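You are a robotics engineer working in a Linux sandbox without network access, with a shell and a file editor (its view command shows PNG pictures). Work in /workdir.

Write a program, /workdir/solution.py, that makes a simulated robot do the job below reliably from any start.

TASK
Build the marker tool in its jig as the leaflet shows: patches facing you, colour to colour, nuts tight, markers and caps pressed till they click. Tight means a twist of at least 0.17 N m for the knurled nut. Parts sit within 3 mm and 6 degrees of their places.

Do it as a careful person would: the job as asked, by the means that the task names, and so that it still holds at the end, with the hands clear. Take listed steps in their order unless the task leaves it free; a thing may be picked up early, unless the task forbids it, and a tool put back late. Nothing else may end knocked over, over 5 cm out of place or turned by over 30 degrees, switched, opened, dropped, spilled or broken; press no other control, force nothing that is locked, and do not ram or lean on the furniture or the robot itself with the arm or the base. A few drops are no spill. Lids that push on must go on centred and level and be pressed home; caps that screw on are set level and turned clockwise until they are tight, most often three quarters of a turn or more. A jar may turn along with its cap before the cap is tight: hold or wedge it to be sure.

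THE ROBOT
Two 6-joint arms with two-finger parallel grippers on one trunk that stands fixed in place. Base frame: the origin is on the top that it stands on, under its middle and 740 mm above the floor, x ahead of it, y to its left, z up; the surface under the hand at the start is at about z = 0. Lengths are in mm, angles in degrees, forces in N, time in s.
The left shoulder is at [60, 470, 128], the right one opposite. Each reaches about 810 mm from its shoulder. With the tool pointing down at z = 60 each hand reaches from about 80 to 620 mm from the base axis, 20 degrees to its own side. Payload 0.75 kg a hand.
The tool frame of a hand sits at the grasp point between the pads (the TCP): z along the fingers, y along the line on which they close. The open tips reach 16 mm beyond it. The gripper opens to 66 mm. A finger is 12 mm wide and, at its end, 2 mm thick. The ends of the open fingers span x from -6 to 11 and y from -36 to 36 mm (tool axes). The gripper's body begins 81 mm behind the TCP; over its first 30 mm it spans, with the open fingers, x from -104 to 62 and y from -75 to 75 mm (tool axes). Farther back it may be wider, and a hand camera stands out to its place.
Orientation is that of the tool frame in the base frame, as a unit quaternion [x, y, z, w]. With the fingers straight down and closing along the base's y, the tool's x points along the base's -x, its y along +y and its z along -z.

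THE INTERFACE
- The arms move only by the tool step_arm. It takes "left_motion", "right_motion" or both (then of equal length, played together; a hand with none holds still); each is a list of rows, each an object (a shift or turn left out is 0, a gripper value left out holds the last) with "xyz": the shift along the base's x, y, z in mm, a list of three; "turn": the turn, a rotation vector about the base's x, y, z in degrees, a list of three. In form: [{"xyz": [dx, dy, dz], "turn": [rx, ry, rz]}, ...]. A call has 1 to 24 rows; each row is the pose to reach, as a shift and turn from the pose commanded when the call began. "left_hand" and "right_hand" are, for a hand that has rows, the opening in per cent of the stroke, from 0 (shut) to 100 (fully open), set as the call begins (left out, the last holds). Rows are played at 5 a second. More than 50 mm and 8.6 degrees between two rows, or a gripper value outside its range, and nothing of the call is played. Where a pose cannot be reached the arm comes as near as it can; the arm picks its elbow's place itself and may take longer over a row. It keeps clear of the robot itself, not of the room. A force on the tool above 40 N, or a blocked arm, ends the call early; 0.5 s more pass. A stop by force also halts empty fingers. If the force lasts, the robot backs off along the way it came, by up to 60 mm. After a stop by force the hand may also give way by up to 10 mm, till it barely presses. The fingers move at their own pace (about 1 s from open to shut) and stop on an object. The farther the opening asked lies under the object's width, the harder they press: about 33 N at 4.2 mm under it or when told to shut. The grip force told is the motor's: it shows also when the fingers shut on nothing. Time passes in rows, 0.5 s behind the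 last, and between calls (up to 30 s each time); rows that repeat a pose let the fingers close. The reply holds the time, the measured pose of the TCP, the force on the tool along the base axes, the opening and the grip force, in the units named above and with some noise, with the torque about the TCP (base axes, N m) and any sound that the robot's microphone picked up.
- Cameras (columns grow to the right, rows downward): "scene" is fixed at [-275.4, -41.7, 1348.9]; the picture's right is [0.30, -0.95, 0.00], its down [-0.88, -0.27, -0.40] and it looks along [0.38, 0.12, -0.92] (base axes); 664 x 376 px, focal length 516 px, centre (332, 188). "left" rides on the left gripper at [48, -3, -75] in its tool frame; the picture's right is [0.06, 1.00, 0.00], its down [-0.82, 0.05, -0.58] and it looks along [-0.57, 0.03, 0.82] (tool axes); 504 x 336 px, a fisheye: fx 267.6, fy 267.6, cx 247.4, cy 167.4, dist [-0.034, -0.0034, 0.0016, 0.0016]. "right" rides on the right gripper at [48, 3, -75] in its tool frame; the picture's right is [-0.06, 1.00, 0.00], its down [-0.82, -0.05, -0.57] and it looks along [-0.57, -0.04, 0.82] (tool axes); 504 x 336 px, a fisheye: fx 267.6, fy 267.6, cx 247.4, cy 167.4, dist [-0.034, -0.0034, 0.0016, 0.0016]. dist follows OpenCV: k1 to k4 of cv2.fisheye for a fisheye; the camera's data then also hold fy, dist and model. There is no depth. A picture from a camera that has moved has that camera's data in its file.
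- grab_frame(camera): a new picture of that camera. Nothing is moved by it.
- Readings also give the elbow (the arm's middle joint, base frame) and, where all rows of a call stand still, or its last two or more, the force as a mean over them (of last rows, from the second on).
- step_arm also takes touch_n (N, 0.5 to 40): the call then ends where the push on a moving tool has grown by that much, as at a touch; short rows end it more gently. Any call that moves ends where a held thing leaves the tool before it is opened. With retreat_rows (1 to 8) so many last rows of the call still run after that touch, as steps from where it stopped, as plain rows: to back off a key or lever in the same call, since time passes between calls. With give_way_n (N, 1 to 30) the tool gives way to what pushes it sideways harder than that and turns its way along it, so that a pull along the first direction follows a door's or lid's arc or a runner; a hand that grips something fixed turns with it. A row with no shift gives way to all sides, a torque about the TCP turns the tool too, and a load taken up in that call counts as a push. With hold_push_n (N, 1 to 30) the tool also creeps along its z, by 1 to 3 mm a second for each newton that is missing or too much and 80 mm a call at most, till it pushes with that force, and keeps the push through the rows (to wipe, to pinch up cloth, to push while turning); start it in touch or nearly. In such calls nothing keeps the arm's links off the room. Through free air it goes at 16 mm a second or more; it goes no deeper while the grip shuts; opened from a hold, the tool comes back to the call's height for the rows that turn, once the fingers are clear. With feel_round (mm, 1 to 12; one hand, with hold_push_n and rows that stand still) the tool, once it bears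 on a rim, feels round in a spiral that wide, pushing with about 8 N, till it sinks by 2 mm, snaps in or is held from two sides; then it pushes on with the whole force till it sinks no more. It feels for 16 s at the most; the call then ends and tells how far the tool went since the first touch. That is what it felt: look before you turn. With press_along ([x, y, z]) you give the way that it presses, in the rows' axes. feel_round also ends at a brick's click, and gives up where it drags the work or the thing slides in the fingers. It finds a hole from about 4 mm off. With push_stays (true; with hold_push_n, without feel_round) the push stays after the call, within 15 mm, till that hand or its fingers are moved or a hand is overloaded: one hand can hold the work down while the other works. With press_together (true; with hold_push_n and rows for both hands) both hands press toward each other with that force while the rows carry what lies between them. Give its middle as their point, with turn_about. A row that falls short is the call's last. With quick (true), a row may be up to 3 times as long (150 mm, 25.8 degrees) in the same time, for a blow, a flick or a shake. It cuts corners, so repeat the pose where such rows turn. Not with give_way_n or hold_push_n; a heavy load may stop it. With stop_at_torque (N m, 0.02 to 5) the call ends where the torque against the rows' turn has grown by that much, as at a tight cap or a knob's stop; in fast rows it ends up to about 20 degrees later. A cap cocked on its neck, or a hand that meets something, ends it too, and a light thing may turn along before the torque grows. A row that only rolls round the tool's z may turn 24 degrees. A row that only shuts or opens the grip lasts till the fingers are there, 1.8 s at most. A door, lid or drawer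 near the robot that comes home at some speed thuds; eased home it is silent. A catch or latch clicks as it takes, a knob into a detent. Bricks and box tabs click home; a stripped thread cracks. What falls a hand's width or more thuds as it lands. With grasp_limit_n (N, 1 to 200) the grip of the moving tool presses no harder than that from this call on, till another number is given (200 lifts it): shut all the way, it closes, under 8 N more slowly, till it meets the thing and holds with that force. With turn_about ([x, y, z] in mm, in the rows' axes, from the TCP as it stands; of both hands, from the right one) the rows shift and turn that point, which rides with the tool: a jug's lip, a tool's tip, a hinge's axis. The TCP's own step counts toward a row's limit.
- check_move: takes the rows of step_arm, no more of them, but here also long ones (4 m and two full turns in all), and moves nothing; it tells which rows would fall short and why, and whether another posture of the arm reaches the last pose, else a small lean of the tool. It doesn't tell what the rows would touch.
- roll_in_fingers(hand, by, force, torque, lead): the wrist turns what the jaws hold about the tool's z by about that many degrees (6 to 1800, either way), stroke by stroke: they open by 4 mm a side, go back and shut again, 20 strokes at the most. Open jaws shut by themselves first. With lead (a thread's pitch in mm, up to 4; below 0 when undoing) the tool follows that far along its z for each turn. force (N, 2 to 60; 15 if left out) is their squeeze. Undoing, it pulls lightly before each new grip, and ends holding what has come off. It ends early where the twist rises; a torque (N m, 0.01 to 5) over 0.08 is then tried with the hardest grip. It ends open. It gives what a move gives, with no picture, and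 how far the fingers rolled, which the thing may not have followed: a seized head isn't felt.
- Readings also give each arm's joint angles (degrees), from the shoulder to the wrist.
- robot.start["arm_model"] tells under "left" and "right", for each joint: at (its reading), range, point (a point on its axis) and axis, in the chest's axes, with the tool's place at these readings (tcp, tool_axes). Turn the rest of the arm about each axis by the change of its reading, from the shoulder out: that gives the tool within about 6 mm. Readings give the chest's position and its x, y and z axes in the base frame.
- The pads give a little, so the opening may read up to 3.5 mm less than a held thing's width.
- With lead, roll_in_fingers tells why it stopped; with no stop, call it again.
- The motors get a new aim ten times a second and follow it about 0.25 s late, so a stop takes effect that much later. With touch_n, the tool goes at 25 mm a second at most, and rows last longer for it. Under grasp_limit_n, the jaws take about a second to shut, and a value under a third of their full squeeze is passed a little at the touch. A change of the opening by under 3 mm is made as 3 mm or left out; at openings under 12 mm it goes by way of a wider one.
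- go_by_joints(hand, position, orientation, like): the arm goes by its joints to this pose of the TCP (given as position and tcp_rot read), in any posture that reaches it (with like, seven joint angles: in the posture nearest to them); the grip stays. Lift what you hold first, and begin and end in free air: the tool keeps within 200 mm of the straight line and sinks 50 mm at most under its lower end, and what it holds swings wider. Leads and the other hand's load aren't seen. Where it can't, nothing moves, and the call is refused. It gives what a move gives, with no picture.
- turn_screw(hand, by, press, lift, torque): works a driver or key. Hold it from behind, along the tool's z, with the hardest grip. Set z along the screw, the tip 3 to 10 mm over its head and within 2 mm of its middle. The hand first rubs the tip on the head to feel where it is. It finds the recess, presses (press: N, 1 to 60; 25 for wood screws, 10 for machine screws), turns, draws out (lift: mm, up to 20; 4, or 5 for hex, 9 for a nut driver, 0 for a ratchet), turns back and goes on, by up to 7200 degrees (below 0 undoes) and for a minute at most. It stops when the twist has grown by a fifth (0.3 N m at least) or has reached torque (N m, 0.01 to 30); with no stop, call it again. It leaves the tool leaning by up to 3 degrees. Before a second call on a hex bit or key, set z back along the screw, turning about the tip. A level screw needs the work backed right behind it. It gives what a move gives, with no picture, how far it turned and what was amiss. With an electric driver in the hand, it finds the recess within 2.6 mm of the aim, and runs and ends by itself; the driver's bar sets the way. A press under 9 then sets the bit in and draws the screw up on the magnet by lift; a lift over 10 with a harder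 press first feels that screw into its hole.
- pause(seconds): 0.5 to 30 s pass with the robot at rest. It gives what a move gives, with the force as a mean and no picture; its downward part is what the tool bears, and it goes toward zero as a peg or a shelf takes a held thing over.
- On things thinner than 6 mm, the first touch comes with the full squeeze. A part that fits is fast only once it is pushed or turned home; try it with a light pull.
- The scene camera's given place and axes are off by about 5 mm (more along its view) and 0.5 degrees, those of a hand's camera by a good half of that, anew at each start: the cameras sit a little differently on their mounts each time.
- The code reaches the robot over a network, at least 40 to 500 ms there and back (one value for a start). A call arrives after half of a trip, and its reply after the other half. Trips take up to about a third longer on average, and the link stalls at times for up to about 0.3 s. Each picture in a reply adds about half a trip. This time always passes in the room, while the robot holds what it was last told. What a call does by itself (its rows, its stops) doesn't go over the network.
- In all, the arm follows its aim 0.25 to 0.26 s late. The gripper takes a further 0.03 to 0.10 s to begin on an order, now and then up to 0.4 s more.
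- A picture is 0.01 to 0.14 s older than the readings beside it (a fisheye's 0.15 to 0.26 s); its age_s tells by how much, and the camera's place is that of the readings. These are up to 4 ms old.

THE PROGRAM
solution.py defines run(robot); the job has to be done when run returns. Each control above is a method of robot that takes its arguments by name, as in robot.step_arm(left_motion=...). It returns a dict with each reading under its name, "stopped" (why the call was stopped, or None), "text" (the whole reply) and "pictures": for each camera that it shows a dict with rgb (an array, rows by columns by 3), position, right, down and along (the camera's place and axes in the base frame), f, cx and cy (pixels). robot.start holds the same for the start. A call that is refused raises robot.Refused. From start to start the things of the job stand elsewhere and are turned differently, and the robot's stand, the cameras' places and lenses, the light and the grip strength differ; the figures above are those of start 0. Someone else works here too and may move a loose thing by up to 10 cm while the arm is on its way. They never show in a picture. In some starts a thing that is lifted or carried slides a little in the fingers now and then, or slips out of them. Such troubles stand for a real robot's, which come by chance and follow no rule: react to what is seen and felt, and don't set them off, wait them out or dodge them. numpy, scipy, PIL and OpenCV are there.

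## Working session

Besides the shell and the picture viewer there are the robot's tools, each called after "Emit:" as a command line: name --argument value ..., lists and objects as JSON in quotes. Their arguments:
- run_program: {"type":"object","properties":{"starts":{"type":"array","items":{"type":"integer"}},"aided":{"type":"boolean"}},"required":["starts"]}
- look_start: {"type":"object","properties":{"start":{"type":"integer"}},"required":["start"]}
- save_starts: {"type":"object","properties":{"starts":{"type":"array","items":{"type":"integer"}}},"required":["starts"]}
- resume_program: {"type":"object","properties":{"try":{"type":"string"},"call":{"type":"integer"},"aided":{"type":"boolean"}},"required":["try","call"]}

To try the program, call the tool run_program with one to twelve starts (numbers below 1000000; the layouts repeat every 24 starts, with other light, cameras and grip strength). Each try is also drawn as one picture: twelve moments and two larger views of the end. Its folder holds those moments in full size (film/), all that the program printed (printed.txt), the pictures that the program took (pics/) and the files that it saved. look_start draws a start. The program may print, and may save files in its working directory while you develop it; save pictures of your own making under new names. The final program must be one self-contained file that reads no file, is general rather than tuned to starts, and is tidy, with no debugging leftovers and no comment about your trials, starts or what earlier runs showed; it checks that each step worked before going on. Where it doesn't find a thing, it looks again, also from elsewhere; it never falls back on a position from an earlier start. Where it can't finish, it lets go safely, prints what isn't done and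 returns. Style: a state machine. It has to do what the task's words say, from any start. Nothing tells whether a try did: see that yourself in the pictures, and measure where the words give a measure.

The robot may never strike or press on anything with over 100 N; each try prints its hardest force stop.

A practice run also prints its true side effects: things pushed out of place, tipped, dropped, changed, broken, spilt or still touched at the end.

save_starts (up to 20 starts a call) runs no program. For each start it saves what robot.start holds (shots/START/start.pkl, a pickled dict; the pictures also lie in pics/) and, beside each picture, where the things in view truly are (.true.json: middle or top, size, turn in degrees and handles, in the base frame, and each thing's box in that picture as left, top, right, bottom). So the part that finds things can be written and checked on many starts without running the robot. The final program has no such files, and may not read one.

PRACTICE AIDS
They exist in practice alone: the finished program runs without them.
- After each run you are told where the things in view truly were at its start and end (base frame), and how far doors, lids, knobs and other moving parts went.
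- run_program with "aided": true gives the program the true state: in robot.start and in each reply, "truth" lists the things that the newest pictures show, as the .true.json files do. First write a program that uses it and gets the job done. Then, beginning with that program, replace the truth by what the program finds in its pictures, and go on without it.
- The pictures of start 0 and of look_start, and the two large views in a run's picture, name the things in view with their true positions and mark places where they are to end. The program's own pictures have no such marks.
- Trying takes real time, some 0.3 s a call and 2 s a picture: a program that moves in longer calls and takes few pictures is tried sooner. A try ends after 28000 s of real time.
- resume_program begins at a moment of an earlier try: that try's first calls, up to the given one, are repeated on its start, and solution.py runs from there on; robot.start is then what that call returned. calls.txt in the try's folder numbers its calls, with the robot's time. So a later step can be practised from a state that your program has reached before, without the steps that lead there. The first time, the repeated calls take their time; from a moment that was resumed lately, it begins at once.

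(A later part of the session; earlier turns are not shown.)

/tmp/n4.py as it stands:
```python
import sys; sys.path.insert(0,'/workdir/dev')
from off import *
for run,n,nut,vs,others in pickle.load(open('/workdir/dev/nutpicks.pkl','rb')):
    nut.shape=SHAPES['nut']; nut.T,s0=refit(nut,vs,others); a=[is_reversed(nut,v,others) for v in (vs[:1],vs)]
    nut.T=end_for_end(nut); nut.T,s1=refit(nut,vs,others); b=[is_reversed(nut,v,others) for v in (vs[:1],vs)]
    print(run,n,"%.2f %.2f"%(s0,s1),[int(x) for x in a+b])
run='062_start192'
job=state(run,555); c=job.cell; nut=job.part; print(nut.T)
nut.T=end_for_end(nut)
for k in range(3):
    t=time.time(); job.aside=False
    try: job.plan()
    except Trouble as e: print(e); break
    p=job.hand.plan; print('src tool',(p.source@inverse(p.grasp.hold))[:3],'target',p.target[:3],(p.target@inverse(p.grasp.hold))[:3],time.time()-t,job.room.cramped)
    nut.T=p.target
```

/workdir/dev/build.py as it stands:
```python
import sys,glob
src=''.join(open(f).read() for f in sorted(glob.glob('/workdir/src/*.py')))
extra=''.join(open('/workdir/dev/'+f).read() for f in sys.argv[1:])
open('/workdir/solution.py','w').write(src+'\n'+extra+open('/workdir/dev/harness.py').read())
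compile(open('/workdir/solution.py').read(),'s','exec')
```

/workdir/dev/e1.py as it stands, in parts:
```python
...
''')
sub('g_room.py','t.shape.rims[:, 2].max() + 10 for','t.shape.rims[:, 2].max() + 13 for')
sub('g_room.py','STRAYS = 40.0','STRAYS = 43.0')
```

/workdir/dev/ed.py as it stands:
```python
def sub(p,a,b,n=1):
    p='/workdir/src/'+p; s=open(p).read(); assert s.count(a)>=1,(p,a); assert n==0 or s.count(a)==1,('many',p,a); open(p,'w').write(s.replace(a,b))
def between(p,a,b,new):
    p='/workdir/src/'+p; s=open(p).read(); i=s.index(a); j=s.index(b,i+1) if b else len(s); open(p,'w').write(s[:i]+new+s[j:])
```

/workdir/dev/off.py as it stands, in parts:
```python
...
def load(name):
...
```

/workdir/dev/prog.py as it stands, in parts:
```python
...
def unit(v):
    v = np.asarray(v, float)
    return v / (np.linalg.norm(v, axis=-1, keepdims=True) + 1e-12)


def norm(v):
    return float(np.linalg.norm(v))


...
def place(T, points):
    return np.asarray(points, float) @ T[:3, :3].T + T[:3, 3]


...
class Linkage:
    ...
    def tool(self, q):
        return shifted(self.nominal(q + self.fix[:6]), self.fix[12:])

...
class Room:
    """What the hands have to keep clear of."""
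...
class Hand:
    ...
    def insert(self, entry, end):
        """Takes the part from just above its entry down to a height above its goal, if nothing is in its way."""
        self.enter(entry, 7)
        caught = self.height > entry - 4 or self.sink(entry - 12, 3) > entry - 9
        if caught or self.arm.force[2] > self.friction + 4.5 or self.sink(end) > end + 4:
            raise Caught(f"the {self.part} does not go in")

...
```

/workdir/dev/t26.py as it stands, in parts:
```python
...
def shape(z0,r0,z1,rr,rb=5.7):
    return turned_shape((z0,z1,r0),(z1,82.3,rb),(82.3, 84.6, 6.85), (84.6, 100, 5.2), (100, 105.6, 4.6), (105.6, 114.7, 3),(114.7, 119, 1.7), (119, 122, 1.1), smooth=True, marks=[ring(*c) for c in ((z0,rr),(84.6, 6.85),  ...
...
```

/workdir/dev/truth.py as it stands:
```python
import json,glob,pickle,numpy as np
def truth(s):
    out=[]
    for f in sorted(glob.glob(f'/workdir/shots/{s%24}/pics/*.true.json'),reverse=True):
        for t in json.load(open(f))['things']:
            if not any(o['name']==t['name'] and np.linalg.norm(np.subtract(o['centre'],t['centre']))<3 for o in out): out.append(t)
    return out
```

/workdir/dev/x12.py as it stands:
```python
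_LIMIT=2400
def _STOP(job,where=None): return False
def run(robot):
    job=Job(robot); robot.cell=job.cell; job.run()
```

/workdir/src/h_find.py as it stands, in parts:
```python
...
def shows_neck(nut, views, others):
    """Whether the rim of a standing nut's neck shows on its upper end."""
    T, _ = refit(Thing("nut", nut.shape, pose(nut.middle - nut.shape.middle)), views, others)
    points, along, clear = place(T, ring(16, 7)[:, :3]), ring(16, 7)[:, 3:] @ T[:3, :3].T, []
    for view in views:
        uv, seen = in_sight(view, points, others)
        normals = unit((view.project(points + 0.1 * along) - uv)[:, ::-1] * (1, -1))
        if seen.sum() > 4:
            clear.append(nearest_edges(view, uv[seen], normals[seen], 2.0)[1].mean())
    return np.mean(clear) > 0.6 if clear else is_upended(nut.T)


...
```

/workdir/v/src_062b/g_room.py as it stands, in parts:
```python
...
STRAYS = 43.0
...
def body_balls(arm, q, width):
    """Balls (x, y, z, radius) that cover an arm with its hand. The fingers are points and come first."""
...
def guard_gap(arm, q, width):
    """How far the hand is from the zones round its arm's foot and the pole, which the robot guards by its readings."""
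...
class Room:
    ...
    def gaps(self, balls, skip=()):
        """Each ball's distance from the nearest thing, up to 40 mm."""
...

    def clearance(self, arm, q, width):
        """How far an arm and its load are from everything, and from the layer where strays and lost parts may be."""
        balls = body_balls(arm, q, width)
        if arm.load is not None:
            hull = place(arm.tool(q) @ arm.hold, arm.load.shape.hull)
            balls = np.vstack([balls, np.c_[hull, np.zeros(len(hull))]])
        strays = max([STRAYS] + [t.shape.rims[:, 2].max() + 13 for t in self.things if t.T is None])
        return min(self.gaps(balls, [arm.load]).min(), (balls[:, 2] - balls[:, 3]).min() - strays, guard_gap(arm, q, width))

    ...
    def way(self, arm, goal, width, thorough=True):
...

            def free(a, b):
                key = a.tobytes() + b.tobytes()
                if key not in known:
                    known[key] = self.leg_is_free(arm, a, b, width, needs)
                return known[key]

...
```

```bash
cd /workdir && cat > /tmp/e4.py <<'E'
import sys; sys.path.insert(0,'/workdir/dev')
from ed import *
between('g_room.py','    def clearance(self, arm, q, width):','            def free(a, b):','''    def margins(self, arm, q, width):
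        """How far an arm and its load are from all things, from the guarded zones, and from the layer where strays may be."""
        balls = body_balls(arm, q, width)
        if arm.load is not None:
            hull = place(arm.tool(q) @ arm.hold, arm.load.shape.hull)
            balls = np.vstack([balls, np.c_[hull, np.zeros(len(hull))]])
        strays = max([STRAYS] + [t.shape.rims[:, 2].max() + 13 for t in self.things if t.T is None])
        return np.array([self.gaps(balls, [arm.load]).min(), guard_gap(arm, q, width), (balls[:, 2] - balls[:, 3]).min() - strays])

    def clearance(self, arm, q, width):
        return self.margins(arm, q, width).min()

    def leg_is_free(self, arm, a, b, width, needs):
        """Whether the joints can go straight from a to b. needs gives the margins wanted at a point."""
        ends = arm.tool(a)[:3, 3], arm.tool(b)[:3, 3]
        count = math.ceil(max(norm(ends[0] - ends[1]) / 18, np.abs(b - a).max() / 5, 1))
        for i in sorted(range(1, count + 1), key=lambda i: -(i & -i)):
            q = a + (b - a) * i / count
            if np.any(self.margins(arm, q, width) < needs(q)):
                return False
        return True

    def way(self, arm, goal, width, thorough=True):
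        """Joint readings that lead to the goal through free air, or None."""
        ends = [(arm.tool(q)[:3, 3], self.margins(arm, q, width)) for q in (arm.q, goal)]
        for most, growth in ((18.0, 0.12), (9.0, 0.04))[:1 + thorough]:
            def needs(q):
                at = arm.tool(q)[:3, 3]
                return np.minimum(most, np.min([room - 2 + growth * norm(at - end) for end, room in ends], axis=0))

''')
sub('h_find.py','''        if seen.sum() > 4:
            clear.append''','''        if seen.sum() > 4 and unit(view.eye - nut.middle)[2] > 0.62:
            clear.append''')
sub('h_find.py','''"""Whether the rim of a standing nut's neck shows on its upper end."""''','''"""Whether the rim of a standing nut's neck shows on its upper end. Only steep views tell."""''')
E
python3 /tmp/e4.py; timeout 400 python3 /tmp/n4.py | grep -v "\[0, 0, 1, 1\]" | head -12; cat dev/dry.py; sed -n 1,12p src/g_room.py >/dev/null; grep -n "FINGER_STATIONS\|def finger_points" -A0 src/*.py; grep -n "def finger_points" -A14 src/c_view.py
```

```text
062_start192 555 0.73 0.68 [1, 1, 0, 0]
062_start192 678 0.71 0.65 [1, 1, 0, 0]
062_start192 785 0.66 0.72 [1, 1, 0, 0]
062_start192 891 0.63 0.59 [1, 1, 0, 0]
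[[  1.     0.    -0.   323.78]
 [ -0.     1.    -0.   300.68]
 [  0.     0.     1.    -0.65]
 [  0.     0.     0.     1.  ]]
nut left aside cost 11.2 lean 140 35.2 43.2
src tool [[ -0.2    0.97  -0.17 326.31]
 [  0.74   0.26   0.62 291.24]
 [  0.64   0.    -0.77  14.81]] target [[  0.    1.   -0.  360. ]
from off import *
from truth import truth
import io,contextlib
prog._keep=lambda *a:None; prog._STOP=lambda *a:False
JIGS=pickle.load(open('/workdir/dev/jigs.pkl','rb'))
def make(n,flip=0):
    S=pickle.load(open(f'/workdir/shots/{n}/start.pkl','rb')); job=Job(types.SimpleNamespace(start=S)); c=job.cell; room=c.room; TR=truth(n)
    c.jig=c.add('jig',JIGS[n] if n!=2 else flat_pose(270,215,0,-90)); bench=c.jig.T@flat_pose(0,0,0,90); room.wall=place(bench,(0,436,0))[1]
    c.add("other kit", bench, shape=Shape([(-60, 215, -900, -405, 0, 80), (250, 420, -900, -535, 0, 260)]))
    room.things.append(Thing("leaflet", Shape([(0, 160, -216, 216, 0, 305), (-12, 0, -216, 216, -14, 8)]), bench@pose((248,0,0),about(1,30))))
    of=lambda name:[t for t in TR if t['name']==name]
    M=np.array([of(k+' marker')[0]['centre'] for k in COLOURS]); M=M[np.argsort(-M[:,1])]; c.add('marker rack',flat_pose(*M[:,:2].mean(0),0,azimuth(M[2]-M[0])))
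    p=of('retaining plate')[0]; c.add('plate rack',flat_pose(*p['centre'][:2],0,wrap(p['yaw']+90,180)-90))
    names={'housing':'tool housing','plate':'retaining plate','spring':'coil spring','nut':'knurled nut','cap':'marker cap'}
    for s in job.steps:
        P=s.part; L=of(((P.colour+' ') if P.colour else '')+names.get(P.kind,P.kind))
        if not L: s.done=True; continue
        t=L[0]; TR.remove(t); x,y,z=t['centre']
        if t['tilt']>45: P.T=lying_pose(P.shape,np.array([x,y,0.]),t['yaw']+(90 if t['foot_top_z'][1]-t['foot_top_z'][0]>18 and P.kind=='cap' else 0)+180*flip); P.T[2,3]=max(z,7.6)
        else: P.T=flat_pose(x,y,max(t['foot_top_z'][0],0),t['yaw'])
    return job
AX=90
def dry(n,flip=0):
    job=make(n,flip); c=job.cell; out=[]; t0=time.time(); log=[]
    for a in c.arms: a.q=reachable(a,pose(PARK[a.side],tool_turn(0)))
    for k in range(40):
        if job.choose()==job.finish: break
        P=job.part; at=P.middle.round().astype(int).tolist()
        try:
            with contextlib.redirect_stdout(io.StringIO()): nxt=job.plan()
        except Trouble:
            out.append(f'FAIL {P} {at} {"lying %.0f"%azimuth(P.axis) if is_lying(P.T) else ""}'); job.step.done=True; P.T=job.goal if P.kind!='spring' else None
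            if P.kind=='housing': P.T=c.jig.T@pose(SEAT*EZ)
            continue
        if nxt==job.choose: out.append(f'putoff {P}'); continue
        pl=job.hand.plan; arm=pl.arm; H=pl.grasp.hold; tool=pl.source@inverse(H); note=''
        q=reachable(arm,backed(tool,HOVER))
        if c.room.way(arm,q,pl.opening) is None: note+=' NOWAY1'
        arm.q=reachable(arm,shifted(tool,GRIPS[P.kind][3]*EZ)); arm.load=P; arm.hold=H; P.T=arm.T@H
        q=reachable(arm,shifted(pl.target,(50 if job.aside else FITS[P.kind].rise)*EZ)@inverse(H))
        if c.room.way(arm,q,pl.grasp.width) is None: note+=' NOWAY2'
        arm.load=None; P.T=pl.target; arm.q=reachable(arm,backed(pl.target@inverse(H),HOVER))
        if arm is c.right: arm.q=reachable(arm,pose(PARK['right'],tool_turn(0)))
        lean=angle_between(H[:3,2],-EZ); log.append((P.kind,job.aside,pl))
        if job.aside or note or pl.cost>15: out.append(f'{P}{at} {arm.side[0]}{">aside" if job.aside else ""}{"(end)" if pl.grasp.width>GRIPS[P.kind][0] else ""} c{pl.cost:.0f} l{lean:.0f}{note}')
        if not job.aside:
            job.step.done=True
            if P.kind=='spring': P.T=None
    print(n,flip,'%.0fs'%(time.time()-t0),'; '.join(out),flush=True); return log
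if __name__=='__main__':
    for a in sys.argv[1:]:
        for flip in (0,1): dry(int(a),flip)
src/d_shapes.py:130:def finger_points(width, heights, across=(0, 0.5, 1)):
--
src/g_room.py:5:FINGER_STATIONS = np.array([16, 10, 4, -3, -11, -20, -30, -42, -55, -72])
--
src/g_room.py:13:    fingers = finger_points(width, FINGER_STATIONS).reshape(-1, 3)
```

```bash
cd /workdir && sed -i 's/for flip in (0,1): dry(int(a),flip)/for flip in (0,): dry(int(a),flip)/' dev/dry.py && sed -i 's/_LIMIT=2400/_LIMIT=3300/' dev/x12.py && cd dev && (timeout 500 python3 dry.py 20 0 2 21 > /tmp/d1.txt 2>&1 & timeout 500 python3 dry.py 12 9 1 3 > /tmp/d2.txt 2>&1; wait); cat /tmp/d1.txt /tmp/d2.txt
```

```text
20 0 61s spring[175, 538, 15] l>aside c22 l50; nut[402, -121, 8] r>aside c5 l10; teal cap[135, 8, 8] l>aside c5 l90; orange cap[77, -12, 8] r>aside(end) c9 l90; orange cap[140, -20, 7] l c16 l65
0 0 40s purple cap[212, 181, 18] l>aside c6 l80; nut[238, -160, 8] r>aside c4 l10; nut[366, -189, 8] r>aside c5 l0; teal cap[62, -86, 8] r>aside c6 l80; orange cap[153, 15, 8] l>aside c4 l100
2 0 28s nut[430, -145, 8] r>aside c6 l0; purple cap[308, 66, 8] l>aside(end) c6 l90
21 0 34s spring[154, 188, 10] l>aside(end) c7 l90; teal cap[264, -194, 8] r>aside c9 l80; teal cap[140, -20, 7] l c16 l65; purple cap[98, 190, 8] l>aside c4 l90; orange cap[362, 37, 8] l>aside c4 l90
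12 0 36s spring[228, 206, 25] l>aside c5 l10; nut[430, -106, 8] r>aside c4 l0; nut[489, -152, 8] r>aside c3 l0; purple marker[326, -168, 69] l c16 l55; teal cap[117, -127, 8] r>aside c4 l90; teal cap[140, -20, 7] l c16 l65; purple cap[417, 80, 8] l>aside c4 l90; orange cap[298, -175, 16] r>aside(end) c10 l90; orange cap[140, -20, 7] l c16 l65
9 0 34s spring[210, 297, 10] l>aside(end) c7 l90; spring[380, 200, 10] l c15 l45; nut[283, 119, 8] l>aside c8 l30; teal cap[331, 51, 8] l>aside c4 l90; purple cap[483, -212, 8] r>aside c5 l80; purple cap[160, -20, 7] l c16 l65; orange cap[122, -114, 8] r>aside c4 l90
1 0 33s teal cap[277, 179, 18] l>aside c6 l90; nut[439, -31, 8] r>aside c4 l10; nut[489, -46, 8] r>aside c6 l20; purple marker[353, -135, 69] l c16 l55; purple cap[358, 53, 8] l>aside c5 l80; orange cap[131, -10, 8] r>aside c5 l100; orange cap[140, 0, 7] l c16 l65
3 0 27s orange cap[272, 186, 18] l>aside(end) c10 l90; nut[414, 3, 8] l>aside c5 l20; teal cap[164, 208, 8] l>aside c5 l100; purple cap[377, 111, 8] l>aside c4 l100; orange cap[140, 0, 7] l c15 l65
```

```bash
cd /workdir && python3 dev/build.py x12.py && cp -r src v/src_064
cd dev && (nohup timeout 1500 python3 dry.py 4 5 6 7 8 10 11 13 14 15 16 17 18 19 22 23 > /tmp/d3.txt 2>&1 &)
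```

```text
(no output)
```

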